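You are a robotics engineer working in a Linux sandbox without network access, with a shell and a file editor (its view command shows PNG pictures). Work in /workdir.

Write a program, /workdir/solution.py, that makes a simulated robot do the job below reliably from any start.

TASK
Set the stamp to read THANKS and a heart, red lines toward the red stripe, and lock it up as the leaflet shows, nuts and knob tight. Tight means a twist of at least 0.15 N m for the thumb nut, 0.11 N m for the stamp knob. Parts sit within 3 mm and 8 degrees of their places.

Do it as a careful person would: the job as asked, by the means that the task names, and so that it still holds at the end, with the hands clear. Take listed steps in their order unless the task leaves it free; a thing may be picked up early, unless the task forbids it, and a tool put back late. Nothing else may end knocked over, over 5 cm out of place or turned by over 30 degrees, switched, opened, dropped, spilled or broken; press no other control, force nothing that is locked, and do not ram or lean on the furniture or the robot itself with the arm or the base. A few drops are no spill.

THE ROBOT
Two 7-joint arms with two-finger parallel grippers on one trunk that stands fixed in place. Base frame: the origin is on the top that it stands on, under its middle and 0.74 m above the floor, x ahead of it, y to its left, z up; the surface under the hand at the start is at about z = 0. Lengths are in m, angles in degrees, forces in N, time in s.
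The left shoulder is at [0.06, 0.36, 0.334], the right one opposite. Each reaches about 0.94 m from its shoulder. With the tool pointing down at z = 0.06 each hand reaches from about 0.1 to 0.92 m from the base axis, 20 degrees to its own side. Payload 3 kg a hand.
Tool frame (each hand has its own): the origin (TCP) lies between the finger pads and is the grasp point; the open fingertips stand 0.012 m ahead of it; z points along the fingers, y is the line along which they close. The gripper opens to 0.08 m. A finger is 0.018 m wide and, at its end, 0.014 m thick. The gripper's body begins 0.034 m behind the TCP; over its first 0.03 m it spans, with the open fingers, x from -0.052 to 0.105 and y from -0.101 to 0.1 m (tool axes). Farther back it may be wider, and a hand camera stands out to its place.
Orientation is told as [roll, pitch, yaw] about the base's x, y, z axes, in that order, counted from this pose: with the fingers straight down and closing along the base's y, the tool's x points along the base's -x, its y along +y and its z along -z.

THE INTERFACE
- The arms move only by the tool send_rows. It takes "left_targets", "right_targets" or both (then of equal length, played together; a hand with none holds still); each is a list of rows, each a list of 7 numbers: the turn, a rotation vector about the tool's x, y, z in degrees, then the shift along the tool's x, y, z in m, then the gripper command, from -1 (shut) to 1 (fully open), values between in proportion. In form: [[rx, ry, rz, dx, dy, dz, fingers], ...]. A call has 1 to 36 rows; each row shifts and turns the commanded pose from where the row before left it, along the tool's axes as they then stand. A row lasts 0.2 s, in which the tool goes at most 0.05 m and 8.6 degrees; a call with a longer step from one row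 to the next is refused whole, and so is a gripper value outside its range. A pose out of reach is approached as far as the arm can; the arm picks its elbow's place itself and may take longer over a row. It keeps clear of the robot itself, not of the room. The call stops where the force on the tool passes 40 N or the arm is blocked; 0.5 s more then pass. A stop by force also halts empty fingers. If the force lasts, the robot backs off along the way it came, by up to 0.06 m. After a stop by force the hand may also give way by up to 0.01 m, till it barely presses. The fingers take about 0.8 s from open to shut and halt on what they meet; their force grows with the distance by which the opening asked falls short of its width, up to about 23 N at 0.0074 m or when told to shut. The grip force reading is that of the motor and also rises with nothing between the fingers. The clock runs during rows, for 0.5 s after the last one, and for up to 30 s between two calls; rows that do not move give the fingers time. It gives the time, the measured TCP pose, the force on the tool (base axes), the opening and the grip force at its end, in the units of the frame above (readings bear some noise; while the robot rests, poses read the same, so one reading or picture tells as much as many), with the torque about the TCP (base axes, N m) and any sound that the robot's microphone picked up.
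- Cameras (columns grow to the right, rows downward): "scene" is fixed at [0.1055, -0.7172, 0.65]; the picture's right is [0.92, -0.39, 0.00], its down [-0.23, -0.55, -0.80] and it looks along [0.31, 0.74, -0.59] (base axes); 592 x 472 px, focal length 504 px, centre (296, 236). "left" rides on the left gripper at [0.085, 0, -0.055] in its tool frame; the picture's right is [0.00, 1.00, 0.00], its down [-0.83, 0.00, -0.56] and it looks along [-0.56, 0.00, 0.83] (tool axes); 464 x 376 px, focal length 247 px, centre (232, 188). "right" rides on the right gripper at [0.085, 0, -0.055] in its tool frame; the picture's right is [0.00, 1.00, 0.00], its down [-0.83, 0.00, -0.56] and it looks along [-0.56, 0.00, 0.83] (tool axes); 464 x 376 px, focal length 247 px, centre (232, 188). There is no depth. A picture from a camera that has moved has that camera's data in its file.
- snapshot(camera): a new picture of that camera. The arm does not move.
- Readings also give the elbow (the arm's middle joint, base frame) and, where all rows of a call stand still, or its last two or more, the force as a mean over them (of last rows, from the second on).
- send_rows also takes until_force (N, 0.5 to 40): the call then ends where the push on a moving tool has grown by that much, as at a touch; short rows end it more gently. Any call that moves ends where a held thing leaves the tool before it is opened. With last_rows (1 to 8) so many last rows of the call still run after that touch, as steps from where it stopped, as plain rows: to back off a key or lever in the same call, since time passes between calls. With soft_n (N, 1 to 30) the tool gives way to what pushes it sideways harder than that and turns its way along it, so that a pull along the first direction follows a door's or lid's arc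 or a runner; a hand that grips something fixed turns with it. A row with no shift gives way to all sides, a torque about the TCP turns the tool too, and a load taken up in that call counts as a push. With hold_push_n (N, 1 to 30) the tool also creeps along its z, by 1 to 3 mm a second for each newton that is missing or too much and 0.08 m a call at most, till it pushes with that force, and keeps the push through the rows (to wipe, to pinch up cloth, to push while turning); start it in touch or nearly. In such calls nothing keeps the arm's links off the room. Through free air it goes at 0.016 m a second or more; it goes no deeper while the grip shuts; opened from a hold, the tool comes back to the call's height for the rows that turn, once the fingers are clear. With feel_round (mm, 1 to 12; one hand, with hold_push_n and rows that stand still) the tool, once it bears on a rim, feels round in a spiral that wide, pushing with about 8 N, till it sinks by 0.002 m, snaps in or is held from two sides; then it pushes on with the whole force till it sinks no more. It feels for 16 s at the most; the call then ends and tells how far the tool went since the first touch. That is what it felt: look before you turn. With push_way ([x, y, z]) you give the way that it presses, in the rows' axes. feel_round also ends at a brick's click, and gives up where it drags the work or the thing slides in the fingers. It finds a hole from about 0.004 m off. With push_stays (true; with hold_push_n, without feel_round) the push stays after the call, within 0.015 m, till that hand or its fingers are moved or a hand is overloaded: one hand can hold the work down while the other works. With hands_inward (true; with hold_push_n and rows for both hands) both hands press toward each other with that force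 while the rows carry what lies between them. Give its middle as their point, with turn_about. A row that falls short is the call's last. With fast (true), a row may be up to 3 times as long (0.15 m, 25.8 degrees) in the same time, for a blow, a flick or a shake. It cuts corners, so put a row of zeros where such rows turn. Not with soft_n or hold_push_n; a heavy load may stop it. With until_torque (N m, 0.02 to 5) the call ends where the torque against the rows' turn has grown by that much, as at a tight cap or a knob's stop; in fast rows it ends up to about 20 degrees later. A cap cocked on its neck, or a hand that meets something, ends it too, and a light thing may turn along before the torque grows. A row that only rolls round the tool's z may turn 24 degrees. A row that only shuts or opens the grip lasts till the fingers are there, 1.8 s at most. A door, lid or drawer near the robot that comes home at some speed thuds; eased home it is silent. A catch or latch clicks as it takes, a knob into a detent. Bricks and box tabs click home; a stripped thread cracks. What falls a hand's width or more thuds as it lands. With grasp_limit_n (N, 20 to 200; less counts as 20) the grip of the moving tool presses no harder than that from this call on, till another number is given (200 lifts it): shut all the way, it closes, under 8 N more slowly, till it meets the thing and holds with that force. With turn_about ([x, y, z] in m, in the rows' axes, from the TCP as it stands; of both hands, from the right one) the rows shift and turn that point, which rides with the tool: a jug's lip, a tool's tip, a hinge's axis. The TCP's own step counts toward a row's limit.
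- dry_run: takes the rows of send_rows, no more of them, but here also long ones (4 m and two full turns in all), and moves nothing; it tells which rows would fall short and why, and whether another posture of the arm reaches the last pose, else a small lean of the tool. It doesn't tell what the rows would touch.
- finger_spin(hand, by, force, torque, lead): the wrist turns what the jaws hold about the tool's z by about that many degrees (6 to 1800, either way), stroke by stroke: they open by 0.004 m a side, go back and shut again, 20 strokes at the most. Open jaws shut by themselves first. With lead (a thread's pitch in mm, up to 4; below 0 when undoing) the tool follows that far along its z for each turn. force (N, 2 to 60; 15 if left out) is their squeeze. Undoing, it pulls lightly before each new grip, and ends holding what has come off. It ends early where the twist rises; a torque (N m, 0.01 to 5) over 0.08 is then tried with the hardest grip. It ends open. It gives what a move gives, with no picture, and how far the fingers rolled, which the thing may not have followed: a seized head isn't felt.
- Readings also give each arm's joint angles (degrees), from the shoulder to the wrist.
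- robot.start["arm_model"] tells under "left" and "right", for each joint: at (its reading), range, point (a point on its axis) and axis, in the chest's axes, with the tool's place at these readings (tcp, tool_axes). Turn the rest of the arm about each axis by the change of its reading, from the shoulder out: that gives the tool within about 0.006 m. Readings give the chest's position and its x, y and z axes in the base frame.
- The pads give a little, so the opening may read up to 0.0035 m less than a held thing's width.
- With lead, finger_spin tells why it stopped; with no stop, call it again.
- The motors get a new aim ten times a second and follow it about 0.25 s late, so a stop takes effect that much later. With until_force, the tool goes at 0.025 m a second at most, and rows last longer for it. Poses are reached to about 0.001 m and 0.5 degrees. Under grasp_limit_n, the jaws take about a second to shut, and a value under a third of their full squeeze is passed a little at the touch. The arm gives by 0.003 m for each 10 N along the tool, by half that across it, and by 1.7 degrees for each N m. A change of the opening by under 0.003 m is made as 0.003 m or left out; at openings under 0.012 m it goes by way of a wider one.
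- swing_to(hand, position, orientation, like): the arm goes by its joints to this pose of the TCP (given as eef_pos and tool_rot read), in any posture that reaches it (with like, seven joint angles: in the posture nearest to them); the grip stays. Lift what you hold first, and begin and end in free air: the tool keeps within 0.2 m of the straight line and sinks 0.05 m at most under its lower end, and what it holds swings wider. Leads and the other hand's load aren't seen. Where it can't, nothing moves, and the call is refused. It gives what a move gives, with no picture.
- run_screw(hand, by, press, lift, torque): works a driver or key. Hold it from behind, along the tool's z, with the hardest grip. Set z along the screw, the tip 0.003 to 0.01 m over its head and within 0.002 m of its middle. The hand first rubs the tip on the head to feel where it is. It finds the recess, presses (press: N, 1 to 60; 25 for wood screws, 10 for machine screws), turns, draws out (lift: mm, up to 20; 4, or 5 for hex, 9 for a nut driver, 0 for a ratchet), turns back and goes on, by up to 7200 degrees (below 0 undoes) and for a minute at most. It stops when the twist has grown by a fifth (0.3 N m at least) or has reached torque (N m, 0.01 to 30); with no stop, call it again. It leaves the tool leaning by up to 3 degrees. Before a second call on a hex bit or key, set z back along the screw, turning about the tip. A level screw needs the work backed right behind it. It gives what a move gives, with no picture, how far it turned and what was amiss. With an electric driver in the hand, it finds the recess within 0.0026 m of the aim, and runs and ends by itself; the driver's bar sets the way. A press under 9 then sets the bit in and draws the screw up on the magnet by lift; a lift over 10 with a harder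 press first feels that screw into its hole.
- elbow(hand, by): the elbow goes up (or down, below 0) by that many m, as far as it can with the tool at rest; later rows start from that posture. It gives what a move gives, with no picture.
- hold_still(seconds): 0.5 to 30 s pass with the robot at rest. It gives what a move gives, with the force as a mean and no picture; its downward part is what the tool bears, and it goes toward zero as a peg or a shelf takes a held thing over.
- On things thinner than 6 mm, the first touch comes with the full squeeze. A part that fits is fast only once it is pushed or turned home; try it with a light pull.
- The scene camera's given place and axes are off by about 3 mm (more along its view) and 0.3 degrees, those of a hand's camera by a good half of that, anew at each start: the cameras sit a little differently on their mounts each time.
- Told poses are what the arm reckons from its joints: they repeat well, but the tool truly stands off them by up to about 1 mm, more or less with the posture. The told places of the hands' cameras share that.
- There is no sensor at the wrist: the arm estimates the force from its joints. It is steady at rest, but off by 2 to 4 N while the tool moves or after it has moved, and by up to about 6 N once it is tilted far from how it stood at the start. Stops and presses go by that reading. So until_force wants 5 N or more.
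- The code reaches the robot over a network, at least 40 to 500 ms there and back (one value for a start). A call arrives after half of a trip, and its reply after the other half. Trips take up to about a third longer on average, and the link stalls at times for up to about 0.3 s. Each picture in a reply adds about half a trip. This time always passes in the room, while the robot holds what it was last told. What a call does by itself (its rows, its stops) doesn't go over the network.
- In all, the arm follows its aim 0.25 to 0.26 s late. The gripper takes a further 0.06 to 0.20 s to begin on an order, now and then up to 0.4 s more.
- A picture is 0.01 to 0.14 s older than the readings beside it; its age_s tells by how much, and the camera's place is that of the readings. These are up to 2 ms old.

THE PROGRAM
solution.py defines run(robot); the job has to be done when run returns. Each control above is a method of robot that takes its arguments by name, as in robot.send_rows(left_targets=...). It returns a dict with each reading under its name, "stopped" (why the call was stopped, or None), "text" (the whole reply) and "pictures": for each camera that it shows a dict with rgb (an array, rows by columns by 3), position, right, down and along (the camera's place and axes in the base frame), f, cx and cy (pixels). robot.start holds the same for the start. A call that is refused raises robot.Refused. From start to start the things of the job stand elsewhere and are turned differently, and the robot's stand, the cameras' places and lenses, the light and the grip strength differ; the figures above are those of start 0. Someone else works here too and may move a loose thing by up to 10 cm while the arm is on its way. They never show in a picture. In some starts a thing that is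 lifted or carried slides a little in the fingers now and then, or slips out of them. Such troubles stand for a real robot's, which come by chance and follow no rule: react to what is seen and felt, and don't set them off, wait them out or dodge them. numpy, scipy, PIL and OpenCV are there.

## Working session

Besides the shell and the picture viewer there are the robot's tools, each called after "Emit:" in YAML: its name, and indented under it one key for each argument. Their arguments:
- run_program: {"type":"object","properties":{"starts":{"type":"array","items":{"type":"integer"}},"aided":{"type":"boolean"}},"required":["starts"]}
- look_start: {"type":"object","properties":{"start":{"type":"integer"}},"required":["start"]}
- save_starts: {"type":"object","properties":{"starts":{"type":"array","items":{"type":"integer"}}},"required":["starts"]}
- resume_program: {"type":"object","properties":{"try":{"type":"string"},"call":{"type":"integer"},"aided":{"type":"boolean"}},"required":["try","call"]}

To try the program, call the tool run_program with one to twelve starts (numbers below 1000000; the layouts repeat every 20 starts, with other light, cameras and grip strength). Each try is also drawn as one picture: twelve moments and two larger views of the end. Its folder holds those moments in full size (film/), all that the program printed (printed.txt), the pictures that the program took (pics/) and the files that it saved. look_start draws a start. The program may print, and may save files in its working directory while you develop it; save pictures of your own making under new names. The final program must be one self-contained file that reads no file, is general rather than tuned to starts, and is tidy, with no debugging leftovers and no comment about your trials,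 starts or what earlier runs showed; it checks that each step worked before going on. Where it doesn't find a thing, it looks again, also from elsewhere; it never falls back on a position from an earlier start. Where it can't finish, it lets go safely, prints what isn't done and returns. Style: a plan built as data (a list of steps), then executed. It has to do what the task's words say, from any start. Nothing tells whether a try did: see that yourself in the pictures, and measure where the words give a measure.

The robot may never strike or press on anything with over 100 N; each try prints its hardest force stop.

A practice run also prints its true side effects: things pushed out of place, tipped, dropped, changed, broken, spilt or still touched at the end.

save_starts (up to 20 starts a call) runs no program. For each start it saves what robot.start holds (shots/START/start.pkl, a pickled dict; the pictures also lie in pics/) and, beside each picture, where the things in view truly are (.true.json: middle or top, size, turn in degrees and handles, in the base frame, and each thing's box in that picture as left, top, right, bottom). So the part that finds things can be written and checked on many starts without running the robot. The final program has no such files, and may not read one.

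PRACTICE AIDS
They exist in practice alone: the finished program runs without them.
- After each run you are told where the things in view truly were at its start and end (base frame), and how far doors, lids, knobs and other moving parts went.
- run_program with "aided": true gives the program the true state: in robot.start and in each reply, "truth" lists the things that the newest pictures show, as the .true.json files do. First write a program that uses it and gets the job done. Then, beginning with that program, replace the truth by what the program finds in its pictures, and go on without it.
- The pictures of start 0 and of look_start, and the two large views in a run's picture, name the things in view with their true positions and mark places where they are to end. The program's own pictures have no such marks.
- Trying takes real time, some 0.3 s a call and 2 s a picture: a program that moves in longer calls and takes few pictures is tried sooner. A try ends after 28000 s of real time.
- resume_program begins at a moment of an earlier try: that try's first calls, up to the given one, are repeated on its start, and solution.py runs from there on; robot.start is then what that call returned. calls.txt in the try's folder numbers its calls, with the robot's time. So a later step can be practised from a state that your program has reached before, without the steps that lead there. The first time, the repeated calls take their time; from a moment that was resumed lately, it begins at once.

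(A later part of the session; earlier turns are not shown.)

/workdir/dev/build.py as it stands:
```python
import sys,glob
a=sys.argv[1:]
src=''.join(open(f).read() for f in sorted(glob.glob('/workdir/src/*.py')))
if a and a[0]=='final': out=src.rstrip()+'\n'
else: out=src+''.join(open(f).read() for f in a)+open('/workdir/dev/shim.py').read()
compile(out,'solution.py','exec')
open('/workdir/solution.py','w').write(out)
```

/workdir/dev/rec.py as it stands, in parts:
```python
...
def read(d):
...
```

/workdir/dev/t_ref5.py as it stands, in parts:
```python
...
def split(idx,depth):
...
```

```bash
cd /workdir && python3 dev/build.py final && cp solution.py /tmp/solution_047.py && rm -rf /tmp/src_047 && cp -r src /tmp/src_047 && tail -15 solution.py
```

```text
                self.recover()


def run(robot):
    job, undone = Job(robot), list(PLAN)
    try:
        job.survey()
        while undone:
            job.do(undone[0])
            print(f"done: {undone.pop(0).title}")
    except (Setback, NotFound, robot.Refused) as reason:
        print(f"stopped: {reason}")
        print("not done: " + "; ".join(step.title for step in undone))
    finally:
        job.finish()
```

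Emit:
run_program:
  starts: [232,233,234,235,236,237,238,239,240,241,242,243]

```text
start 232: the program ran to its end; ended at 1220 s after 400 calls; force stops 0; side effects: none; picture: runs/047_start232/film.png
truly, at the start (base frame, m): letter k block middle [0.271, -0.009, 0.021], turned 154.0 degrees; heart block middle [0.343, 0.014, 0.021], turned -121.0 degrees; letter a block middle [0.271, 0.172, 0.021], turned 60.0 degrees; letter s block middle [0.303, 0.044, 0.021], turned -180.0 degrees; letter t block middle [0.47, 0.006, 0.021], turned -70.0 degrees; letter n block middle [0.322, -0.156, 0.021], turned 23.0 degrees; letter h block middle [0.253, 0.088, 0.021], turned 46.0 degrees; locking plate middle [0.459, -0.442, 0.02], turned -102.0 degrees; thumb nut middle [0.496, -0.332, 0.013], turned 15.0 degrees; thumb nut middle [0.396, -0.392, 0.013], turned 152.0 degrees; stamp knob middle [0.346, -0.448, 0.021], turned -147.0 degrees; stamp leaflet middle [0.643, -0.09, 0.133], turned -90.0 degrees; letter e block middle [0.458, 0.091, 0.021], turned -90.0 degrees; stamp frame middle [0.403, -0.09, 0.029], turned -90.0 degrees; stamp parts board middle [0.373, -0.09, 0.008], turned -90.0 degrees; letter r block middle [0.318, 0.215, 0.021], turned 0.0 degrees
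truly, at the end (base frame, m): letter k block middle [0.403, -0.111, 0.021], turned -90.0 degrees; heart block middle [0.402, -0.153, 0.021], turned -90.0 degrees; letter a block middle [0.403, -0.069, 0.021], turned -90.0 degrees; letter s block middle [0.403, -0.132, 0.021], turned -90.0 degrees; letter t block middle [0.403, -0.027, 0.021], turned -91.0 degrees; letter n block middle [0.403, -0.09, 0.021], turned -90.0 degrees; letter h block middle [0.403, -0.048, 0.021], turned -90.0 degrees; locking plate middle [0.403, -0.089, 0.044], turned -90.0 degrees; thumb nut middle [0.404, -0.002, 0.049], turned 173.0 degrees; thumb nut middle [0.402, -0.178, 0.049], turned -46.0 degrees; stamp knob middle [0.403, -0.089, 0.066], turned -8.0 degrees
done: set the T block
done: set the H block
done: set the A block
done: set the N block
done: set the K block
done: set the S block
done: set the heart block
done: lay the plate over the studs
done: tighten the left thumb nut
done: tighten the right thumb nut
tighten the knob: the right arm did not arrive: stopped (right hand): the held thing left the tool; the commanded pose is now the measured one
done: tighten the knob

start 233: the program ran to its end; ended at 1750 s after 479 calls; force stops 0; side effects: none; picture: runs/047_start233/film.png
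truly, at the start (base frame, m): letter k block middle [0.358, 0.354, 0.015], turned -78.0 degrees; heart block middle [0.284, 0.072, 0.021], turned -11.0 degrees; letter a block middle [0.398, 0.283, 0.021], turned 79.0 degrees; letter s block middle [0.293, -0.004, 0.021], turned -158.0 degrees; letter t block middle [0.323, 0.086, 0.021], turned -159.0 degrees; letter n block middle [0.3, 0.191, 0.021], turned -54.0 degrees; letter h block middle [0.205, 0.026, 0.021], turned 84.0 degrees; locking plate middle [0.413, -0.391, 0.014], turned 31.0 degrees; thumb nut middle [0.297, -0.297, 0.013], turned -170.0 degrees; thumb nut middle [0.432, -0.294, 0.013], turned 19.0 degrees; stamp knob middle [0.28, -0.182, 0.021], turned 178.0 degrees; stamp leaflet middle [0.601, -0.024, 0.133], turned -90.0 degrees; letter e block middle [0.408, 0.141, 0.021], turned -90.0 degrees; letter r block middle [0.268, 0.265, 0.021], turned 0.0 degrees; stamp frame middle [0.353, -0.04, 0.029], turned -90.0 degrees; stamp parts board middle [0.323, -0.04, 0.008], turned -90.0 degrees
truly, at the end (base frame, m): letter k block middle [0.353, -0.061, 0.021], turned -90.0 degrees; heart block middle [0.353, -0.103, 0.021], turned -90.0 degrees; letter a block middle [0.353, -0.018, 0.021], turned -90.0 degrees; letter s block middle [0.353, -0.082, 0.021], turned -90.0 degrees; letter t block middle [0.353, 0.024, 0.021], turned -90.0 degrees; letter n block middle [0.353, -0.04, 0.021], turned -91.0 degrees; letter h block middle [0.353, 0.003, 0.021], turned -90.0 degrees; locking plate middle [0.353, -0.04, 0.044], turned 90.0 degrees; thumb nut middle [0.353, -0.127, 0.049], turned 45.0 degrees; thumb nut middle [0.353, 0.049, 0.049], turned -98.0 degrees; stamp knob middle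 [0.353, -0.04, 0.066], turned -26.0 degrees; teal stitched napkin middle [0.286, 0.552, 0.001], its own corners [[0.418, 0.43, 0.001], [0.409, 0.674, 0.002], [0.162, 0.668, 0.001], [0.171, 0.424, 0.003]], 100% lying open
done: set the T block
set the H block: the block is no longer where it was
done: set the H block
set the A block: the right arm did not arrive: stopped (right hand): the held thing left the tool; the commanded pose is now the measured one
done: set the A block
done: set the N block
done: set the K block
done: set the S block
done: set the heart block
done: lay the plate over the studs
tighten the left thumb nut: the left arm did not arrive: stopped (left hand): the held thing left the tool; the commanded pose is now the measured one
done: tighten the left thumb nut
done: tighten the right thumb nut
done: tighten the knob

start 234: the program ran to its end; ended at 1210 s after 382 calls; force stops 0; side effects: none; picture: runs/047_start234/film.png
truly, at the start (base frame, m): letter k block middle [0.437, 0.385, 0.021], turned 151.0 degrees; heart block middle [0.421, 0.475, 0.009], turned 158.0 degrees; letter a block middle [0.307, 0.403, 0.021], turned 178.0 degrees; letter s block middle [0.342, 0.091, 0.021], turned -139.0 degrees; letter t block middle [0.48, -0.067, 0.021], turned 13.0 degrees; letter n block middle [0.239, 0.016, 0.021], turned 81.0 degrees; letter h block middle [0.276, 0.054, 0.021], turned -102.0 degrees; locking plate middle [0.449, -0.23, 0.024], turned -91.0 degrees; thumb nut middle [0.346, -0.12, 0.013], turned -136.0 degrees; thumb nut middle [0.336, -0.333, 0.007], turned -88.0 degrees; stamp knob middle [0.389, -0.295, 0.021], turned -68.0 degrees; stamp leaflet middle [0.643, 0.06, 0.133], turned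 -90.0 degrees; letter e block middle [0.458, 0.241, 0.021], turned -90.0 degrees; letter r block middle [0.318, 0.365, 0.021], turned 0.0 degrees; stamp frame middle [0.403, 0.06, 0.029], turned -90.0 degrees; stamp parts board middle [0.373, 0.06, 0.008], turned -90.0 degrees
truly, at the end (base frame, m): letter k block middle [0.404, 0.04, 0.021], turned -90.0 degrees; heart block middle [0.404, -0.003, 0.021], turned -90.0 degrees; letter a block middle [0.404, 0.082, 0.021], turned -90.0 degrees; letter s block middle [0.404, 0.019, 0.021], turned -90.0 degrees; letter t block middle [0.404, 0.124, 0.021], turned -90.0 degrees; letter n block middle [0.404, 0.061, 0.021], turned -90.0 degrees; letter h block middle [0.404, 0.103, 0.021], turned -90.0 degrees; locking plate middle [0.404, 0.06, 0.044], turned -90.0 degrees; thumb nut middle [0.404, 0.149, 0.049], turned 22.0 degrees; thumb nut middle [0.403, -0.027, 0.049], turned 160.0 degrees; stamp knob middle [0.404, 0.06, 0.066], turned 25.0 degrees; teal stitched napkin middle [0.336, 0.652, 0.001], its own corners [[0.468, 0.53, 0.001], [0.459, 0.774, 0.002], [0.213, 0.768, 0.001], [0.221, 0.524, 0.003]], 100% lying open; letter r block middle [0.318, 0.365, 0.021], turned 0.0 degrees
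done: set the T block
done: set the H block
done: set the A block
done: set the N block
done: set the K block
done: set the S block
done: set the heart block
done: lay the plate over the studs
done: tighten the left thumb nut
done: tighten the right thumb nut
done: tighten the knob

start 235: the program ran to its end; ended at 1141 s after 376 calls; force stops 0; side effects: none; picture: runs/047_start235/film.png
truly, at the start (base frame, m): letter k block middle [0.367, 0.352, 0.015], turned -155.0 degrees; heart block middle [0.372, 0.234, 0.021], turned 42.0 degrees; letter a block middle [0.195, 0.113, 0.021], turned 63.0 degrees; letter s block middle [0.306, -0.099, 0.021], turned 174.0 degrees; letter t block middle [0.452, -0.024, 0.021], turned -38.0 degrees; letter n block middle [0.272, 0.033, 0.021], turned 8.0 degrees; letter h block middle [0.288, -0.03, 0.021], turned -51.0 degrees; locking plate middle [0.398, -0.285, 0.024], turned -90.0 degrees; thumb nut middle [0.455, -0.339, 0.013], turned 54.0 degrees; thumb nut middle [0.296, -0.149, 0.013], turned -136.0 degrees; stamp knob middle [0.303, -0.358, 0.021], turned 59.0 degrees; stamp leaflet middle [0.593, -0.04, 0.133], turned -90.0 degrees; letter e block middle [0.408, 0.141, 0.021], turned -90.0 degrees
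truly, at the end (base frame, m): letter k block middle [0.353, -0.06, 0.021], turned -90.0 degrees; heart block middle [0.353, -0.102, 0.021], turned -90.0 degrees; letter a block middle [0.353, -0.018, 0.021], turned -90.0 degrees; letter s block middle [0.353, -0.081, 0.021], turned -90.0 degrees; letter t block middle [0.353, 0.024, 0.021], turned -90.0 degrees; letter n block middle [0.353, -0.039, 0.021], turned -90.0 degrees; letter h block middle [0.353, 0.003, 0.021], turned -90.0 degrees; locking plate middle [0.353, -0.04, 0.044], turned -90.0 degrees; thumb nut middle [0.353, -0.127, 0.049], turned -145.0 degrees; thumb nut middle [0.353, 0.049, 0.049], turned 116.0 degrees; stamp knob middle [0.353, -0.04, 0.066], turned 23.0 degrees; teal stitched napkin middle [0.286, 0.552, 0.001], its own corners [[0.418, 0.43, 0.001], [0.409, 0.674, 0.002], [0.162, 0.668, 0.001], [0.171, 0.424, 0.003]], 100% lying open
done: set the T block
done: set the H block
done: set the A block
done: set the N block
done: set the K block
done: set the S block
done: set the heart block
lay the plate over the studs: the left hand did not arrive: stopped in row 4 (left hand): the held thing left the tool; the commanded pose is now the measured one
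done: lay the plate over the studs
done: tighten the left thumb nut
done: tighten the right thumb nut
tighten the knob: the left arm finds no clear way
done: tighten the knob

start 236: the program ran to its end; ended at 1112 s after 341 calls; force stops 0; side effects: none; picture: runs/047_start236/film.png
truly, at the start (base frame, m): letter k block middle [0.227, 0.279, 0.021], turned -120.0 degrees; heart block middle [0.442, 0.404, 0.015], turned -107.0 degrees; letter a block middle [0.33, 0.118, 0.021], turned 111.0 degrees; letter s block middle [0.269, 0.329, 0.021], turned -84.0 degrees; letter t block middle [0.394, 0.17, 0.021], turned -9.0 degrees; letter n block middle [0.316, 0.176, 0.021], turned 147.0 degrees; letter h block middle [0.248, 0.222, 0.021], turned -45.0 degrees; locking plate middle [0.409, -0.29, 0.014], turned -70.0 degrees; thumb nut middle [0.514, -0.28, 0.013], turned 157.0 degrees; thumb nut middle [0.353, -0.079, 0.013], turned 168.0 degrees; stamp knob middle [0.328, -0.305, 0.028], turned -90.0 degrees; stamp leaflet middle [0.643, 0.01, 0.133], turned -90.0 degrees; stamp frame middle [0.403, 0.01, 0.029], turned -90.0 degrees; letter e block middle [0.458, 0.191, 0.021], turned -90.0 degrees; stamp parts board middle [0.373, 0.01, 0.008], turned -90.0 degrees; letter r block middle [0.318, 0.315, 0.021], turned 0.0 degrees
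truly, at the end (base frame, m): letter k block middle [0.403, -0.011, 0.021], turned -90.0 degrees; heart block middle [0.402, -0.053, 0.021], turned -90.0 degrees; letter a block middle [0.403, 0.032, 0.021], turned -90.0 degrees; letter s block middle [0.403, -0.032, 0.021], turned -90.0 degrees; letter t block middle [0.403, 0.074, 0.021], turned -90.0 degrees; letter n block middle [0.403, 0.01, 0.021], turned -90.0 degrees; letter h block middle [0.403, 0.053, 0.021], turned -90.0 degrees; locking plate middle [0.403, 0.01, 0.044], turned -91.0 degrees; thumb nut middle [0.402, -0.078, 0.049], turned -43.0 degrees; thumb nut middle [0.403, 0.098, 0.049], turned 54.0 degrees; stamp knob middle [0.403, 0.01, 0.066], turned 180.0 degrees; teal stitched napkin middle [0.336, 0.602, 0.001], its own corners [[0.468, 0.48, 0.001], [0.459, 0.724, 0.002], [0.213, 0.718, 0.001], [0.221, 0.474, 0.003]], 100% lying open; letter r block middle [0.318, 0.315, 0.021], turned 0.0 degrees
done: set the T block
done: set the H block
done: set the A block
done: set the N block
done: set the K block
done: set the S block
done: set the heart block
done: lay the plate over the studs
done: tighten the left thumb nut
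done: tighten the right thumb nut
done: tighten the knob

start 237: the program ran to its end; ended at 1433 s after 481 calls; force stops 0; side effects: none; picture: runs/047_start237/film.png
truly, at the start (base frame, m): letter k block middle [0.177, 0.168, 0.021], turned -45.0 degrees; heart block middle [0.216, 0.096, 0.021], turned 160.0 degrees; letter a block middle [0.384, 0.283, 0.021], turned 66.0 degrees; letter t block middle [0.46, 0.151, 0.021], turned -117.0 degrees; letter n block middle [0.179, -0.003, 0.021], turned -138.0 degrees; letter h block middle [0.249, -0.044, 0.021], turned 127.0 degrees; locking plate middle [0.364, -0.322, 0.021], turned -151.0 degrees; thumb nut middle [0.342, -0.283, 0.013], turned 178.0 degrees; thumb nut middle [0.302, -0.132, 0.013], turned -166.0 degrees; stamp knob middle [0.293, -0.204, 0.021], turned 118.0 degrees; stamp leaflet middle [0.593, 0.01, 0.133], turned -90.0 degrees; letter e block middle [0.408, 0.191, 0.021], turned -90.0 degrees; stamp frame middle [0.353, 0.01, 0.029], turned -90.0 degrees; stamp parts board middle [0.323, 0.01, 0.008], turned -90.0 degrees; letter r block middle [0.268, 0.315, 0.021], turned 0.0 degrees
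truly, at the end (base frame, m): letter k block middle [0.353, -0.01, 0.021], turned -90.0 degrees; heart block middle [0.353, -0.052, 0.021], turned -90.0 degrees; letter a block middle [0.352, 0.032, 0.021], turned -90.0 degrees; letter s block middle [0.352, -0.031, 0.021], turned -90.0 degrees; letter t block middle [0.352, 0.074, 0.021], turned -90.0 degrees; letter n block middle [0.352, 0.011, 0.021], turned -90.0 degrees; letter h block middle [0.352, 0.053, 0.021], turned -90.0 degrees; locking plate middle [0.353, 0.011, 0.044], turned 90.0 degrees; thumb nut middle [0.353, -0.077, 0.049], turned 67.0 degrees; thumb nut middle [0.352, 0.099, 0.049], turned 78.0 degrees; stamp knob middle [0.353, 0.011, 0.066], turned 140.0 degrees; teal stitched napkin middle [0.286, 0.602, 0.001], its own corners [[0.418, 0.48, 0.001], [0.409, 0.724, 0.002], [0.163, 0.718, 0.001], [0.171, 0.474, 0.003]], 100% lying open
done: set the T block
done: set the H block
done: set the A block
done: set the N block
done: set the K block
done: set the S block
done: set the heart block
lay the plate over the studs: the left arm did not arrive: stopped (left hand): the held thing left the tool; the commanded pose is now the measured one
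done: lay the plate over the studs
done: tighten the left thumb nut
done: tighten the right thumb nut
tighten the knob: the left arm did not arrive: stopped (left hand): the held thing left the tool; the commanded pose is now the measured one
tighten the knob: the left arm did not arrive: stopped (left hand): the held thing left the tool; the commanded pose is now the measured one
tighten the knob: the knob is not to be made out in the fingers
done: tighten the knob

start 238: the program ran to its end; ended at 1400 s after 421 calls; force stops 0; side effects: none; picture: runs/047_start238/film.png
truly, at the start (base frame, m): letter k block middle [0.427, 0.277, 0.021], turned 10.0 degrees; heart block middle [0.272, 0.25, 0.021], turned 27.0 degrees; letter a block middle [0.417, 0.355, 0.021], turned 80.0 degrees; letter s block middle [0.285, 0.192, 0.021], turned 89.0 degrees; letter t block middle [0.518, -0.1, 0.021], turned 98.0 degrees; letter n block middle [0.323, 0.356, 0.021], turned 27.0 degrees; letter h block middle [0.261, 0.002, 0.021], turned 84.0 degrees; locking plate middle [0.447, -0.355, 0.019], turned -89.0 degrees; thumb nut middle [0.518, -0.287, 0.013], turned -58.0 degrees; thumb nut middle [0.389, -0.239, 0.013], turned 70.0 degrees; stamp knob middle [0.333, -0.358, 0.021], turned 120.0 degrees; stamp leaflet middle [0.643, 0.01, 0.133], turned -90.0 degrees; letter e block middle [0.458, 0.191, 0.021], turned -90.0 degrees; stamp frame middle [0.403, 0.01, 0.029], turned -90.0 degrees; letter r block middle [0.318, 0.315, 0.021], turned 0.0 degrees; stamp parts board middle [0.373, 0.01, 0.008], turned -90.0 degrees
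truly, at the end (base frame, m): letter k block middle [0.403, -0.011, 0.021], turned -90.0 degrees; heart block middle [0.403, -0.053, 0.021], turned -90.0 degrees; letter a block middle [0.403, 0.031, 0.021], turned -90.0 degrees; letter s block middle [0.403, -0.032, 0.021], turned -90.0 degrees; letter t block middle [0.403, 0.074, 0.021], turned -90.0 degrees; letter n block middle [0.403, 0.01, 0.021], turned -90.0 degrees; letter h block middle [0.403, 0.052, 0.021], turned -90.0 degrees; locking plate middle [0.403, 0.01, 0.044], turned -90.0 degrees; thumb nut middle [0.402, -0.078, 0.049], turned 174.0 degrees; thumb nut middle [0.403, 0.098, 0.049], turned -41.0 degrees; stamp knob middle [0.403, 0.01, 0.066], turned 88.0 degrees; teal stitched napkin middle [0.336, 0.602, 0.001], its own corners [[0.468, 0.48, 0.001], [0.459, 0.724, 0.002], [0.212, 0.718, 0.001], [0.221, 0.474, 0.003]], 100% lying open; letter r block middle [0.318, 0.315, 0.021], turned 0.0 degrees
set the T block: the chosen grip on the block is not clear
done: set the T block
done: set the H block
done: set the A block
done: set the N block
done: set the K block
done: set the S block
done: set the heart block
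done: lay the plate over the studs
done: tighten the left thumb nut
tighten the right thumb nut: the right arm did not arrive: stopped (right hand): the held thing left the tool; the commanded pose is now the measured one
done: tighten the right thumb nut
done: tighten the knob

start 239: the program ran to its end; ended at 1322 s after 410 calls; force stops 0; side effects: none; picture: runs/047_start239/film.png
truly, at the start (base frame, m): letter k block middle [0.314, 0.408, 0.021], turned 153.0 degrees; heart block middle [0.224, 0.067, 0.021], turned 76.0 degrees; letter a block middle [0.303, 0.099, 0.021], turned -58.0 degrees; letter s block middle [0.184, 0.202, 0.021], turned -150.0 degrees; letter t block middle [0.403, 0.028, 0.021], turned 103.0 degrees; letter n block middle [0.203, 0.153, 0.021], turned 170.0 degrees; letter h block middle [0.256, -0.011, 0.021], turned -138.0 degrees; locking plate middle [0.444, -0.256, 0.02], turned -8.0 degrees; thumb nut middle [0.463, -0.194, 0.013], turned 45.0 degrees; thumb nut middle [0.277, -0.062, 0.013], turned -139.0 degrees; stamp knob middle [0.288, -0.121, 0.021], turned -40.0 degrees; letter e block middle [0.408, 0.241, 0.021], turned -90.0 degrees; stamp leaflet middle [0.593, 0.06, 0.133], turned -90.0 degrees; stamp frame middle [0.353, 0.06, 0.029], turned -90.0 degrees; stamp parts board middle [0.323, 0.06, 0.008], turned -90.0 degrees; letter r block middle [0.268, 0.365, 0.021], turned 0.0 degrees
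truly, at the end (base frame, m): letter k block middle [0.354, 0.039, 0.021], turned -90.0 degrees; heart block middle [0.354, -0.003, 0.021], turned -89.0 degrees; letter a block middle [0.353, 0.081, 0.021], turned -90.0 degrees; letter s block middle [0.354, 0.018, 0.021], turned -90.0 degrees; letter t block middle [0.353, 0.123, 0.021], turned -89.0 degrees; letter n block middle [0.353, 0.06, 0.021], turned -90.0 degrees; letter h block middle [0.353, 0.102, 0.021], turned -90.0 degrees; locking plate middle [0.353, 0.06, 0.044], turned 90.0 degrees; thumb nut middle [0.354, -0.028, 0.049], turned -119.0 degrees; thumb nut middle [0.352, 0.148, 0.049], turned 22.0 degrees; stamp knob middle [0.353, 0.06, 0.066], turned 101.0 degrees; teal stitched napkin middle [0.286, 0.652, 0.001], its own corners [[0.418, 0.53, 0.001], [0.409, 0.774, 0.002], [0.163, 0.768, 0.001], [0.171, 0.524, 0.003]], 100% lying open; letter r block middle [0.268, 0.365, 0.021], turned 0.0 degrees
done: set the T block
done: set the H block
done: set the A block
done: set the N block
done: set the K block
done: set the S block
done: set the heart block
done: lay the plate over the studs
done: tighten the left thumb nut
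tighten the right thumb nut: the right arm did not arrive: stopped (right hand): the held thing left the tool; the commanded pose is now the measured one
done: tighten the right thumb nut
done: tighten the knob

start 240: the program ran to its end; ended at 1145 s after 348 calls; force stops 0; side effects: none; picture: runs/047_start240/film.png
truly, at the start (base frame, m): letter k block middle [0.409, 0.352, 0.021], turned -124.0 degrees; heart block middle [0.293, 0.149, 0.021], turned 91.0 degrees; letter a block middle [0.244, 0.28, 0.021], turned -72.0 degrees; letter s block middle [0.287, 0.031, 0.021], turned 21.0 degrees; letter t block middle [0.491, 0.211, 0.021], turned 7.0 degrees; letter n block middle [0.322, 0.367, 0.021], turned -148.0 degrees; letter h block middle [0.393, 0.267, 0.021], turned 133.0 degrees; locking plate middle [0.422, -0.222, 0.021], turned -117.0 degrees; thumb nut middle [0.353, -0.09, 0.013], turned 102.0 degrees; thumb nut middle [0.501, -0.27, 0.013], turned 41.0 degrees; stamp knob middle [0.327, -0.352, 0.021], turned -38.0 degrees; stamp leaflet middle [0.643, 0.01, 0.133], turned -90.0 degrees; letter r block middle [0.318, 0.315, 0.021], turned 0.0 degrees; letter e block middle [0.458, 0.191, 0.021], turned -90.0 degrees; stamp frame middle [0.403, 0.01, 0.029], turned -90.0 degrees; teal stitched napkin middle [0.336, 0.602, 0.001], its own corners [[0.468, 0.48, 0.001], [0.459, 0.724, 0.002], [0.213, 0.718, 0.001], [0.221, 0.474, 0.003]], 100% lying open
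truly, at the end (base frame, m): letter k block middle [0.403, -0.012, 0.021], turned -89.0 degrees; heart block middle [0.403, -0.054, 0.021], turned -90.0 degrees; letter a block middle [0.403, 0.03, 0.021], turned -89.0 degrees; letter s block middle [0.403, -0.033, 0.021], turned -90.0 degrees; letter t block middle [0.403, 0.073, 0.021], turned -90.0 degrees; letter n block middle [0.403, 0.009, 0.021], turned -90.0 degrees; letter h block middle [0.403, 0.051, 0.021], turned -90.0 degrees; locking plate middle [0.403, 0.009, 0.044], turned -90.0 degrees; thumb nut middle [0.403, 0.098, 0.049], turned -98.0 degrees; thumb nut middle [0.403, -0.078, 0.049], turned -160.0 degrees; stamp knob middle [0.403, 0.009, 0.066], turned 62.0 degrees; letter r block middle [0.318, 0.315, 0.021], turned 0.0 degrees
done: set the T block
done: set the H block
done: set the A block
done: set the N block
done: set the K block
done: set the S block
done: set the heart block
done: lay the plate over the studs
done: tighten the left thumb nut
tighten the right thumb nut: the nut is no longer where it was
done: tighten the right thumb nut
done: tighten the knob

start 241: the program ran to its end; ended at 1232 s after 378 calls; force stops 0; side effects: none; picture: runs/047_start241/film.png
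truly, at the start (base frame, m): letter k block middle [0.288, 0.146, 0.021], turned -100.0 degrees; heart block middle [0.26, 0.02, 0.021], turned 122.0 degrees; letter a block middle [0.328, 0.404, 0.015], turned -180.0 degrees; letter s block middle [0.192, -0.013, 0.021], turned -11.0 degrees; letter t block middle [0.313, 0.235, 0.021], turned 60.0 degrees; letter n block middle [0.297, 0.024, 0.021], turned 18.0 degrees; letter h block middle [0.183, 0.05, 0.021], turned -63.0 degrees; locking plate middle [0.372, -0.225, 0.02], turned -89.0 degrees; thumb nut middle [0.447, -0.248, 0.013], turned -129.0 degrees; thumb nut middle [0.299, -0.189, 0.013], turned -179.0 degrees; stamp knob middle [0.312, -0.313, 0.021], turned 132.0 degrees; stamp leaflet middle [0.593, 0.01, 0.133], turned -90.0 degrees; letter e block middle [0.408, 0.191, 0.021], turned -90.0 degrees; stamp frame middle [0.353, 0.01, 0.029], turned -90.0 degrees; letter r block middle [0.268, 0.315, 0.021], turned 0.0 degrees; stamp parts board middle [0.323, 0.01, 0.008], turned -90.0 degrees
truly, at the end (base frame, m): letter k block middle [0.353, -0.01, 0.021], turned -90.0 degrees; heart block middle [0.352, -0.053, 0.021], turned -90.0 degrees; letter a block middle [0.353, 0.032, 0.021], turned -90.0 degrees; letter s block middle [0.352, -0.031, 0.021], turned -90.0 degrees; letter t block middle [0.353, 0.074, 0.021], turned -90.0 degrees; letter n block middle [0.353, 0.011, 0.021], turned -90.0 degrees; letter h block middle [0.353, 0.053, 0.021], turned -90.0 degrees; locking plate middle [0.352, 0.01, 0.044], turned -90.0 degrees; thumb nut middle [0.353, -0.077, 0.049], turned 114.0 degrees; thumb nut middle [0.353, 0.099, 0.049], turned 70.0 degrees; stamp knob middle [0.352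, 0.01, 0.066], turned 116.0 degrees; teal stitched napkin middle [0.286, 0.602, 0.001], its own corners [[0.418, 0.48, 0.001], [0.409, 0.724, 0.002], [0.163, 0.718, 0.001], [0.171, 0.474, 0.003]], 100% lying open
set the T block: the right hand did not arrive: stopped in row 5 (right hand): the held thing left the tool; the commanded pose is now the measured one
done: set the T block
done: set the H block
done: set the A block
done: set the N block
done: set the K block
done: set the S block
done: set the heart block
lay the plate over the studs: the left arm did not arrive: stopped (left hand): the held thing left the tool; the commanded pose is now the measured one
done: lay the plate over the studs
done: tighten the left thumb nut
done: tighten the right thumb nut
done: tighten the knob

start 242: the program ran to its end; ended at 1490 s after 479 calls; force stops 0; side effects: none; picture: runs/047_start242/film.png
truly, at the start (base frame, m): letter k block middle [0.33, 0.317, 0.021], turned -47.0 degrees; heart block middle [0.3, 0.072, 0.021], turned 146.0 degrees; letter a block middle [0.247, -0.001, 0.021], turned -106.0 degrees; letter s block middle [0.28, -0.094, 0.021], turned -133.0 degrees; letter t block middle [0.441, -0.01, 0.021], turned 131.0 degrees; letter n block middle [0.385, 0.276, 0.021], turned 7.0 degrees; letter h block middle [0.199, 0.199, 0.021], turned 69.0 degrees; locking plate middle [0.295, -0.282, 0.014], turned 14.0 degrees; thumb nut middle [0.291, -0.17, 0.013], turned 108.0 degrees; thumb nut middle [0.481, -0.339, 0.013], turned -65.0 degrees; stamp knob middle [0.26, -0.439, 0.015], turned -133.0 degrees; stamp leaflet middle [0.602, -0.04, 0.133], turned -90.0 degrees; letter e block middle [0.408, 0.141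, 0.021], turned -90.0 degrees; stamp frame middle [0.353, -0.04, 0.029], turned -90.0 degrees; stamp parts board middle [0.323, -0.04, 0.008], turned -90.0 degrees; letter r block middle [0.268, 0.265, 0.021], turned 0.0 degrees
truly, at the end (base frame, m): letter k block middle [0.352, -0.061, 0.021], turned -90.0 degrees; heart block middle [0.353, -0.103, 0.021], turned -90.0 degrees; letter a block middle [0.352, -0.019, 0.021], turned -90.0 degrees; letter s block middle [0.352, -0.082, 0.021], turned -90.0 degrees; letter t block middle [0.353, 0.023, 0.021], turned -90.0 degrees; letter n block middle [0.353, -0.04, 0.021], turned -90.0 degrees; letter h block middle [0.353, 0.002, 0.021], turned -90.0 degrees; locking plate middle [0.352, -0.04, 0.044], turned -90.0 degrees; thumb nut middle [0.353, 0.048, 0.049], turned 9.0 degrees; thumb nut middle [0.352, -0.128, 0.049], turned 94.0 degrees; stamp knob middle [0.352, -0.04, 0.066], turned 79.0 degrees; teal stitched napkin middle [0.286, 0.552, 0.001], its own corners [[0.418, 0.43, 0.001], [0.409, 0.674, 0.002], [0.163, 0.668, 0.001], [0.171, 0.424, 0.003]], 100% lying open
done: set the T block
done: set the H block
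done: set the A block
done: set the N block
done: set the K block
set the S block: the left arm did not arrive: stopped (left hand): the held thing left the tool; the commanded pose is now the measured one
set the S block: the right arm did not arrive: stopped (right hand): the held thing left the tool; the commanded pose is now the measured one
set the S block: the block is not to be made out in the fingers
set the S block: the block is not to be made out in the fingers
set the S block: the block is not to be made out in the fingers
done: set the S block
done: set the heart block
done: lay the plate over the studs
done: tighten the left thumb nut
done: tighten the right thumb nut
done: tighten the knob

start 243: the program ran to its end; ended at 1126 s after 366 calls; force stops 0; side effects: none; picture: runs/047_start243/film.png
truly, at the start (base frame, m): letter k block middle [0.172, 0.142, 0.021], turned 4.0 degrees; heart block middle [0.302, 0.243, 0.021], turned -107.0 degrees; letter a block middle [0.201, 0.073, 0.021], turned 176.0 degrees; letter s block middle [0.256, 0.056, 0.021], turned 119.0 degrees; letter t block middle [0.407, -0.045, 0.021], turned 71.0 degrees; letter n block middle [0.323, 0.186, 0.021], turned 131.0 degrees; letter h block middle [0.248, 0.114, 0.021], turned -38.0 degrees; locking plate middle [0.377, -0.294, 0.02], turned -112.0 degrees; thumb nut middle [0.332, -0.434, 0.007], turned -148.0 degrees; thumb nut middle [0.292, -0.171, 0.013], turned 39.0 degrees; stamp knob middle [0.281, -0.343, 0.021], turned -151.0 degrees; stamp leaflet middle [0.593, -0.04, 0.133], turned -90.0 degrees; letter e block middle [0.408, 0.141, 0.021], turned -90.0 degrees; stamp frame middle [0.353, -0.04, 0.029], turned -90.0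 degrees; stamp parts board middle [0.323, -0.04, 0.008], turned -90.0 degrees
truly, at the end (base frame, m): letter k block middle [0.352, -0.06, 0.021], turned -90.0 degrees; heart block middle [0.353, -0.102, 0.021], turned -90.0 degrees; letter a block middle [0.352, -0.018, 0.021], turned -90.0 degrees; letter s block middle [0.353, -0.081, 0.021], turned -90.0 degrees; letter t block middle [0.353, 0.024, 0.021], turned -90.0 degrees; letter n block middle [0.352, -0.039, 0.021], turned -90.0 degrees; letter h block middle [0.352, 0.003, 0.021], turned -90.0 degrees; locking plate middle [0.353, -0.039, 0.044], turned -90.0 degrees; thumb nut middle [0.353, -0.128, 0.049], turned 94.0 degrees; thumb nut middle [0.352, 0.048, 0.049], turned -73.0 degrees; stamp knob middle [0.353, -0.039, 0.066], turned 55.0 degrees; teal stitched napkin middle [0.286, 0.552, 0.001], its own corners [[0.418, 0.43, 0.001], [0.409, 0.674, 0.002], [0.163, 0.668, 0.001], [0.171, 0.424, 0.003]], 100% lying open
done: set the T block
done: set the H block
done: set the A block
done: set the N block
done: set the K block
done: set the S block
set the heart block: the chosen grip on the block is not clear
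set the heart block: the chosen grip on the block is not clear
done: set the heart block
done: lay the plate over the studs
done: tighten the left thumb nut
done: tighten the right thumb nut
done: tighten the knob
```

```bash
cd /workdir && cat /tmp/endview.py; ls runs/047_start242 runs/047_start242/film; grep -c "left the tool" runs/047_start*/printed.txt; for s in 232 242; do tail -5 runs/047_start$s/calls.txt | cut -c1-200; done
```

```text
import sys,glob,json,cv2,numpy as np,re
# top view of the stamp from the picture taken after the last block, and from the last picture
fr={200:(.403,.01),201:(.353,.01),202:(.353,-.04),203:(.353,-.04),204:(.353,-.04),205:(.403,.01),206:(.353,-.04),207:(.353,.01),208:(.403,.11),209:(.403,.11),210:(.403,.01),211:(.353,-.04)}
rows=[]
def top(f,c):
    j=json.load(open(f[:-4]+'.json'));im=cv2.imread(f)
    def g(*ks):
        for k in ks:
            if k in j: return np.array(j[k],float)
        raise KeyError(list(j))
    p,r,d,a=g('position'),g('right'),g('down'),g('along')
    u,v=np.meshgrid(np.linspace(.115,-.115,620),np.linspace(.03,-.03,160))
    P=np.stack([c[0]+v,c[1]+u,np.full_like(u,.036)],-1)-p
    z=P@a;x=j['cx']+j['f']*(P@r)/z;y=j['cy']+j['f']*(P@d)/z
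    ok=((x>0)&(x<im.shape[1])&(y>0)&(y<im.shape[0])&(z>0))
    return cv2.remap(im,x.astype('f4'),y.astype('f4'),cv2.INTER_CUBIC),ok[60:100,110:510].mean(),np.median(z)
for s,c in fr.items():
    fs=sorted(f for f in glob.glob(f'runs/031_start{s}/pics/*.png') if 'scene' not in f)
    good=[(f,)+top(f,c) for f in fs[-12:]]
    good=[g for g in good if g[2]>.95 and g[3]<.25]
    pair=[good[-1][1], good[-4][1] if len(good)>3 else good[0][1]]
    im=np.hstack(pair);im=np.clip(im*(200/np.percentile(im,97)),0,255).astype('u1')
    cv2.putText(im,str(s),(4,16),0,.6,(0,255,255),2);rows.append(im)
cv2.imwrite('/tmp/end_a.png',np.vstack(rows[:6]));cv2.imwrite('/tmp/end_b.png',np.vstack(rows[6:]))
runs/047_start242:
calls.txt
film
film.png
pics
printed.txt
solution.py

runs/047_start242/film:
00_0s.png
01_47s.png
02_85s.png
03_133s.png
04_203s.png
05_286s.png
06_405s.png
07_612s.png
08_836s.png
09_1056s.png
10_1277s.png
11_1490s.png
runs/047_start232/printed.txt:1
runs/047_start233/printed.txt:2
runs/047_start234/printed.txt:0
runs/047_start235/printed.txt:1
runs/047_start236/printed.txt:0
runs/047_start237/printed.txt:3
runs/047_start238/printed.txt:1
runs/047_start239/printed.txt:1
runs/047_start240/printed.txt:0
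runs/047_start241/printed.txt:2
runs/047_start242/printed.txt:2
runs/047_start243/printed.txt:0
394 1214.8 s send_rows
395 1216.0 s send_rows
396 1216.2 s snapshot
397 1218.7 s swing_to
398 1220.4 s swing_to
472 1484.7 s send_rows
473 1485.9 s send_rows
474 1486.0 s snapshot
475 1488.4 s swing_to
476 1490.1 s swing_to
```

```bash
cd /workdir && python3 - <<'EOF'
import re
s=open('/tmp/endview.py').read()
s=re.sub(r'fr=\{.*\}','fr={232:(.403,-.09),233:(.353,-.04),234:(.404,.06),235:(.353,-.04),236:(.403,.01),237:(.353,.011),238:(.403,.01),239:(.353,.06),240:(.403,.009),241:(.353,.01),242:(.352,-.04),243:(.353,-.039)}',s).replace('runs/031_','runs/047_')
open('/tmp/endview47.py','w').write(s)
EOF
python3 /tmp/endview47.py && ls -la /tmp/end_a.png
```

```text
-rw-r--r-- 1 agent agent 1515583 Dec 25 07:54 /tmp/end_a.png
```

View /tmp/end_a.png

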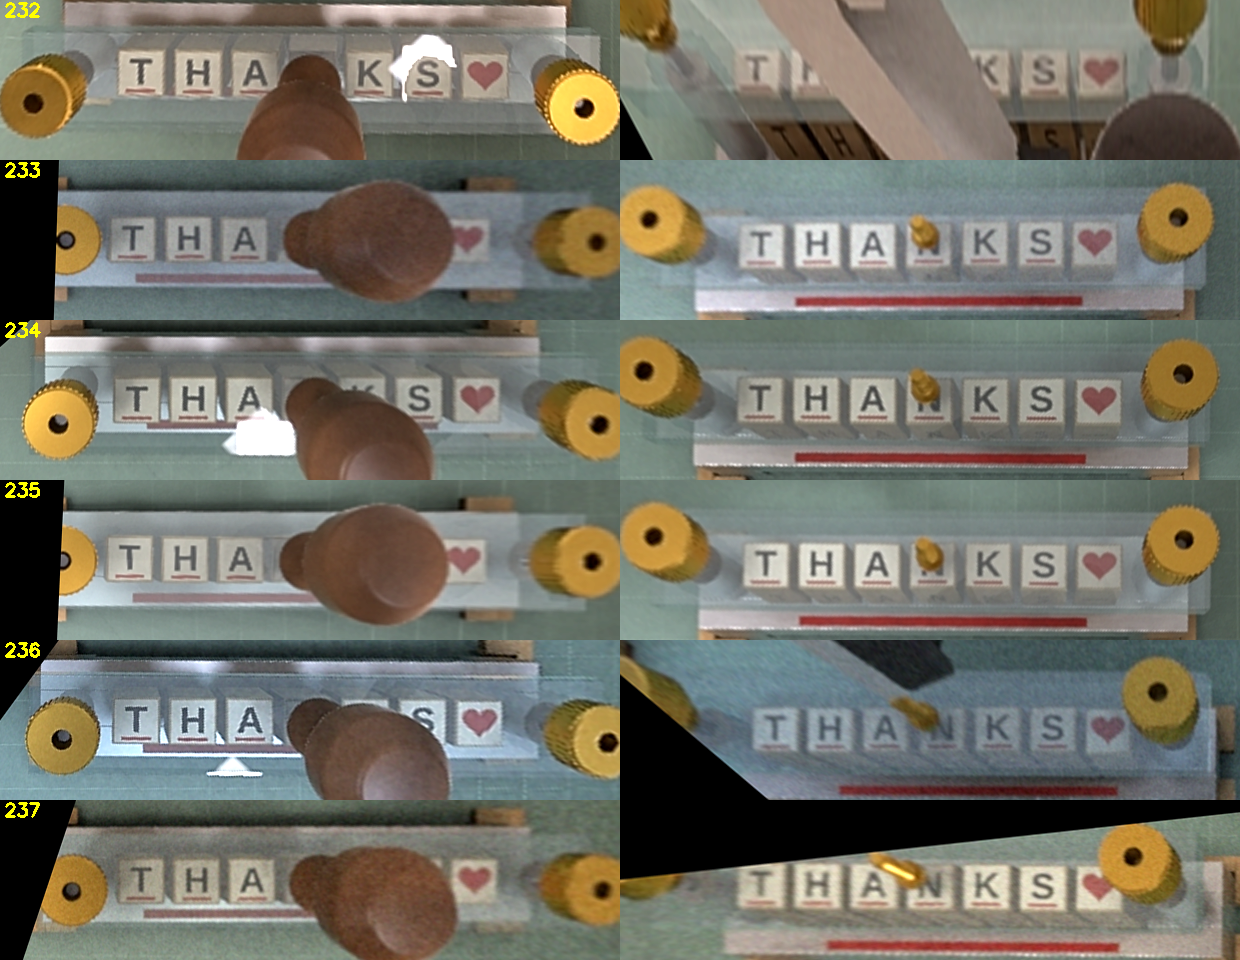

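View /tmp/end_b.png

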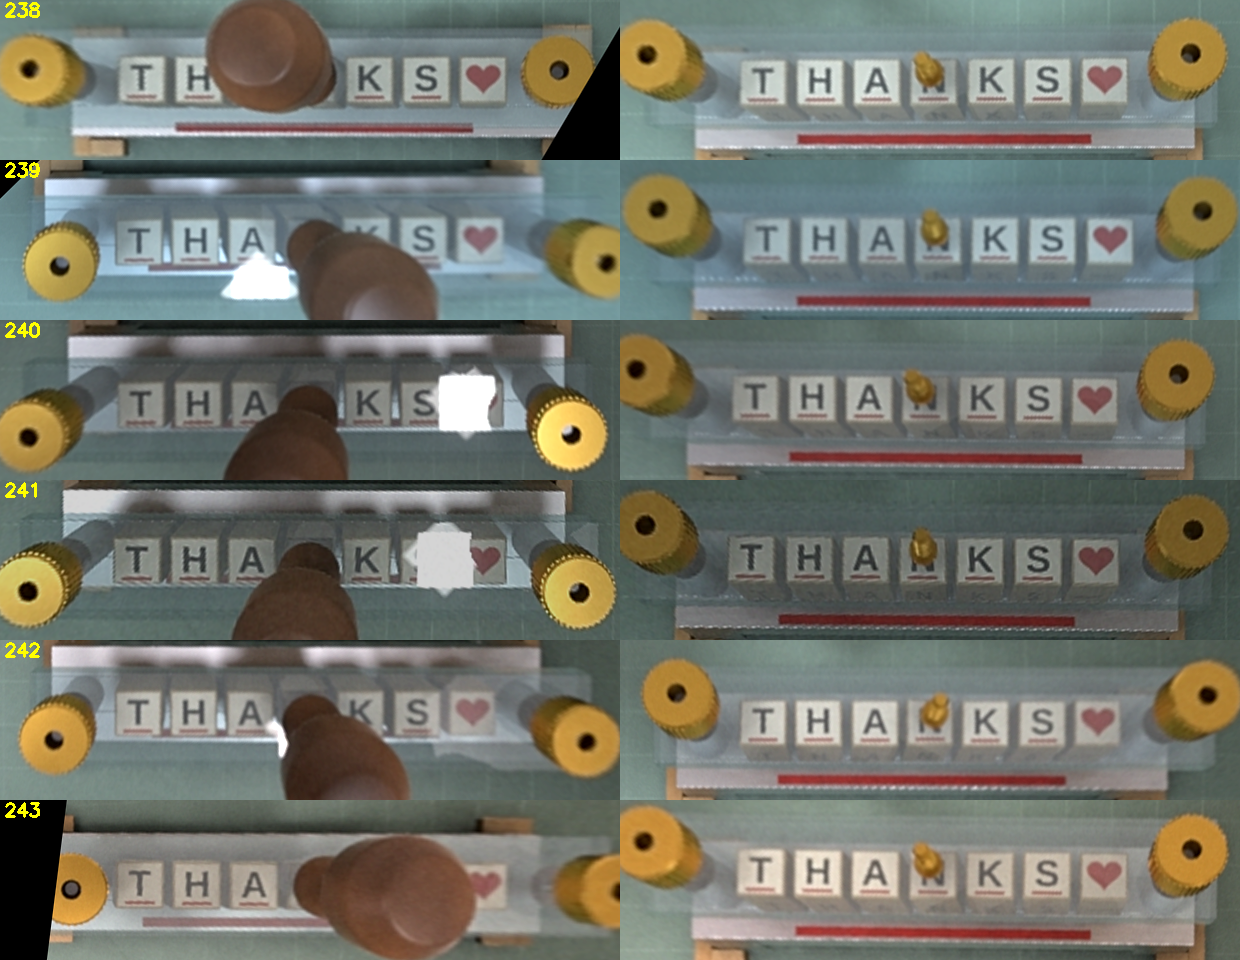

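View /workdir/runs/047_start242/film.png

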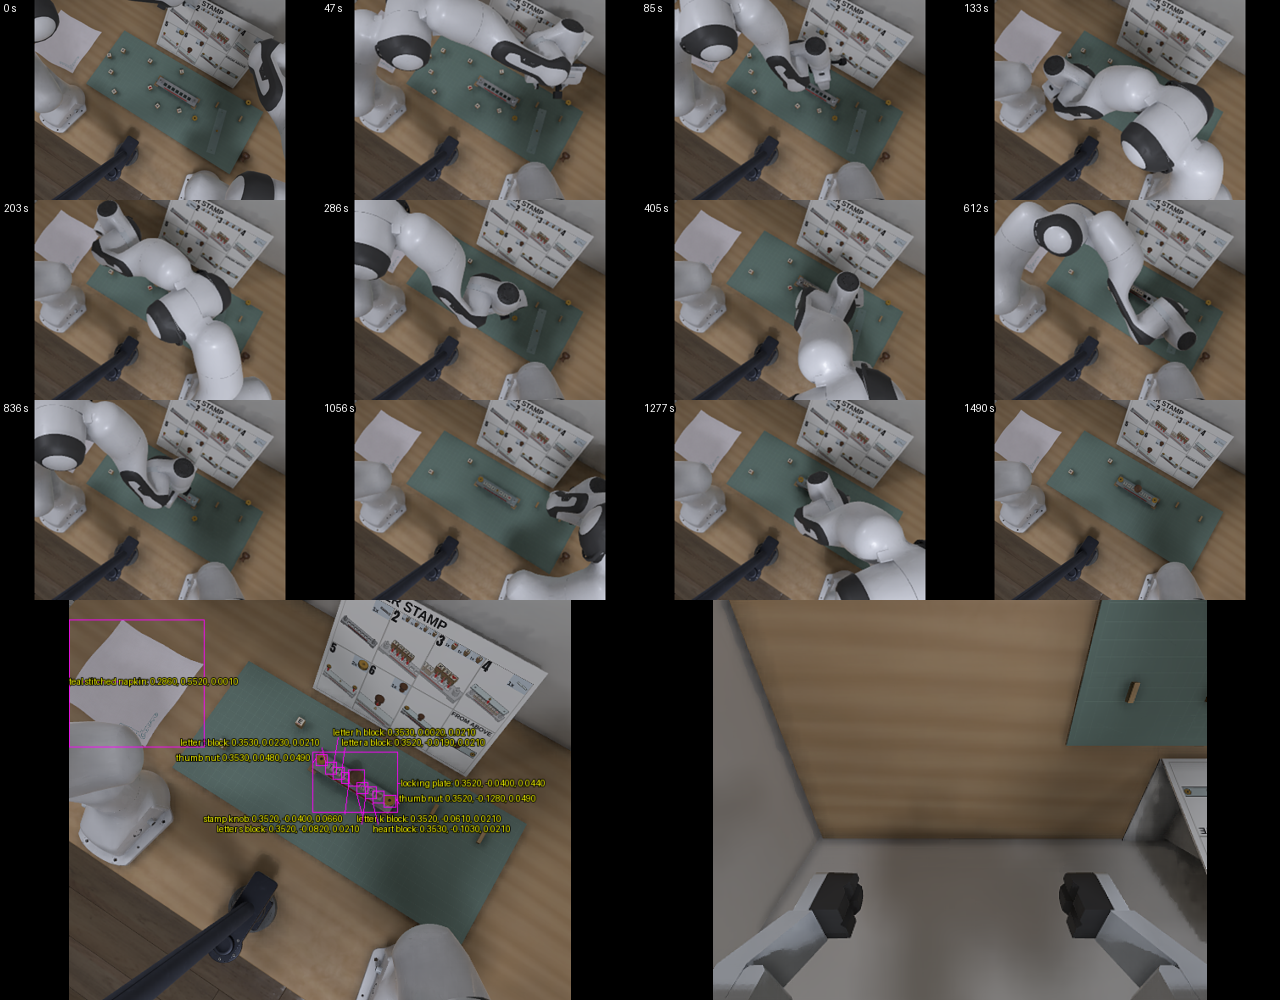

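```bash
cd /workdir/runs/047_start242 && cat printed.txt | head -20 | cut -c1-150; ls pics | grep png | sed -n 1,400p | tr '\n' ' ' | cut -c1-2500; echo; sed -n 150,300p calls.txt | awk '{printf "%s:%s ",$1,substr($4,1,4)}'
```

```text
done: set the T block
done: set the H block
done: set the A block
done: set the N block
done: set the K block
set the S block: the left arm did not arrive: stopped (left hand): the held thing left the tool; the commanded pose is now the measured one
set the S block: the right arm did not arrive: stopped (right hand): the held thing left the tool; the commanded pose is now the measured one
set the S block: the block is not to be made out in the fingers
set the S block: the block is not to be made out in the fingers
set the S block: the block is not to be made out in the fingers
done: set the S block
done: set the heart block
done: lay the plate over the studs
done: tighten the left thumb nut
done: tighten the right thumb nut
done: tighten the knob
000_left.png 000_right.png 000_scene.png 013_left.png 016_left.png 018_left.png 021_left.png 023_left.png 026_left.png 028_left.png 031_left.png 033_left.png 036_left.png 038_left.png 041_left.png 047_left.png 054_left.png 056_left.png 060_left.png 063_left.png 071_left.png 073_left.png 078_right.png 084_right.png 087_right.png 090_right.png 094_right.png 101_right.png 103_right.png 106_right.png 111_right.png 114_right.png 117_right.png 120_right.png 127_right.png 129_right.png 132_right.png 137_right.png 139_right.png 143_right.png 146_right.png 153_right.png 155_right.png 158_right.png 163_right.png 165_right.png 171_right.png 174_right.png 181_right.png 183_right.png 188_left.png 193_left.png 195_left.png 200_left.png 202_left.png 204_left.png 207_left.png 210_left.png 212_left.png 217_right.png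 222_right.png 225_right.png 234_right.png 237_right.png 239_right.png 242_right.png 244_right.png 247_right.png 249_right.png 252_right.png 255_right.png 258_right.png 261_right.png 263_right.png 266_right.png 270_left.png 276_left.png 278_left.png 280_left.png 282_left.png 289_left.png 292_left.png 294_left.png 296_left.png 298_left.png 300_left.png 302_left.png 304_left.png 306_left.png 308_left.png 311_left.png 313_left.png 315_left.png 318_left.png 323_left.png 325_left.png 327_left.png 336_left.png 338_left.png 340_left.png 345_left.png 347_left.png 350_left.png 353_left.png 360_left.png 362_left.png 364_left.png 369_left.png 371_left.png 374_left.png 377_left.png 384_left.png 386_left.png 388_left.png 393_left.png 395_left.png 398_left.png 401_left.png 408_left.png 410_left.png 412_left.png 417_left.png 419_left.png 422_left.png 425_left.png 440_left.png 442_left.png 446_right.png 452_right.png 454_right.png 459_right.png 462_right.png 477_right.png 479_right.png 481_right.png 486_right.png 488_right.png 492_right.png 501_right.png 505_left.png 510_left.png 512_left.png 515_left.png 518_left.png 533_left.png 

150:send 151:send 152:snap 153:swin 154:snap 155:swin 156:swin 157:swin 158:snap 159:send 160:send 161:send 162:send 163:snap 164:send 165:snap 166:swin 167:send 168:send 169:snap 170:swin 171:snap 172:swin 173:snap 174:swin 175:snap 176:swin 177:snap 178:swin 179:snap 180:swin 181:swin 182:swin 183:snap 184:send 185:send 186:send 187:send 188:snap 189:send 190:snap 191:swin 192:swin 193:swin 194:send 195:send 196:swin 197:snap 198:swin 199:snap 200:swin 201:snap 202:swin 203:snap 204:swin 205:snap 206:swin 207:snap 208:swin 209:snap 210:swin 211:snap 212:swin 213:swin 214:snap 215:swin 216:snap 217:swin 218:swin 219:snap 220:swin 221:snap 222:swin 223:snap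 224:swin 225:swin 226:swin 227:snap 228:send 229:send 230:send 231:send 232:snap 233:send 234:snap 235:send 236:snap 237:send 238:snap 239:send 240:send 241:send 242:send 243:send 244:swin 245:snap 246:swin 247:snap 248:swin 249:snap 250:swin 251:snap 252:swin 253:snap 254:swin 255:snap 256:swin 257:snap 258:swin 259:snap 260:swin 261:snap 262:swin 263:snap 264:swin 265:snap 266:swin 267:snap 268:swin 269:snap 270:swin 271:swin 272:snap 273:send 274:send 275:send 276:send 277:snap 278:send 279:snap 280:swin 281:snap 282:send 283:send 284:send 285:send 286:send 287:send 288:swin 289:snap 290:swin 291:snap 292:swin 293:snap 294:send 295:send 296:send 297:send 298:snap 299:send 300:snap 
```

```bash
cd /workdir/runs/047_start242/pics && python3 - <<'EOF'
import cv2,numpy as np
fs="210_left 212_left 217_right 222_right 225_right 266_right 270_left 276_left 278_left 280_left 282_left 289_left".split()
T=[]
for f in fs:
    im=cv2.imread(f+'.png'); im=im[70:330,92:372]; im=cv2.resize(im,None,fx=1.15,fy=1.15,interpolation=cv2.INTER_CUBIC)
    cv2.putText(im,f,(4,16),0,.55,(0,255,255),2); T.append(im)
cv2.imwrite('/workdir/v.png',np.vstack([np.hstack(T[i:i+4]) for i in range(0,12,4)]))
EOF
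```

```text
(no output)
```

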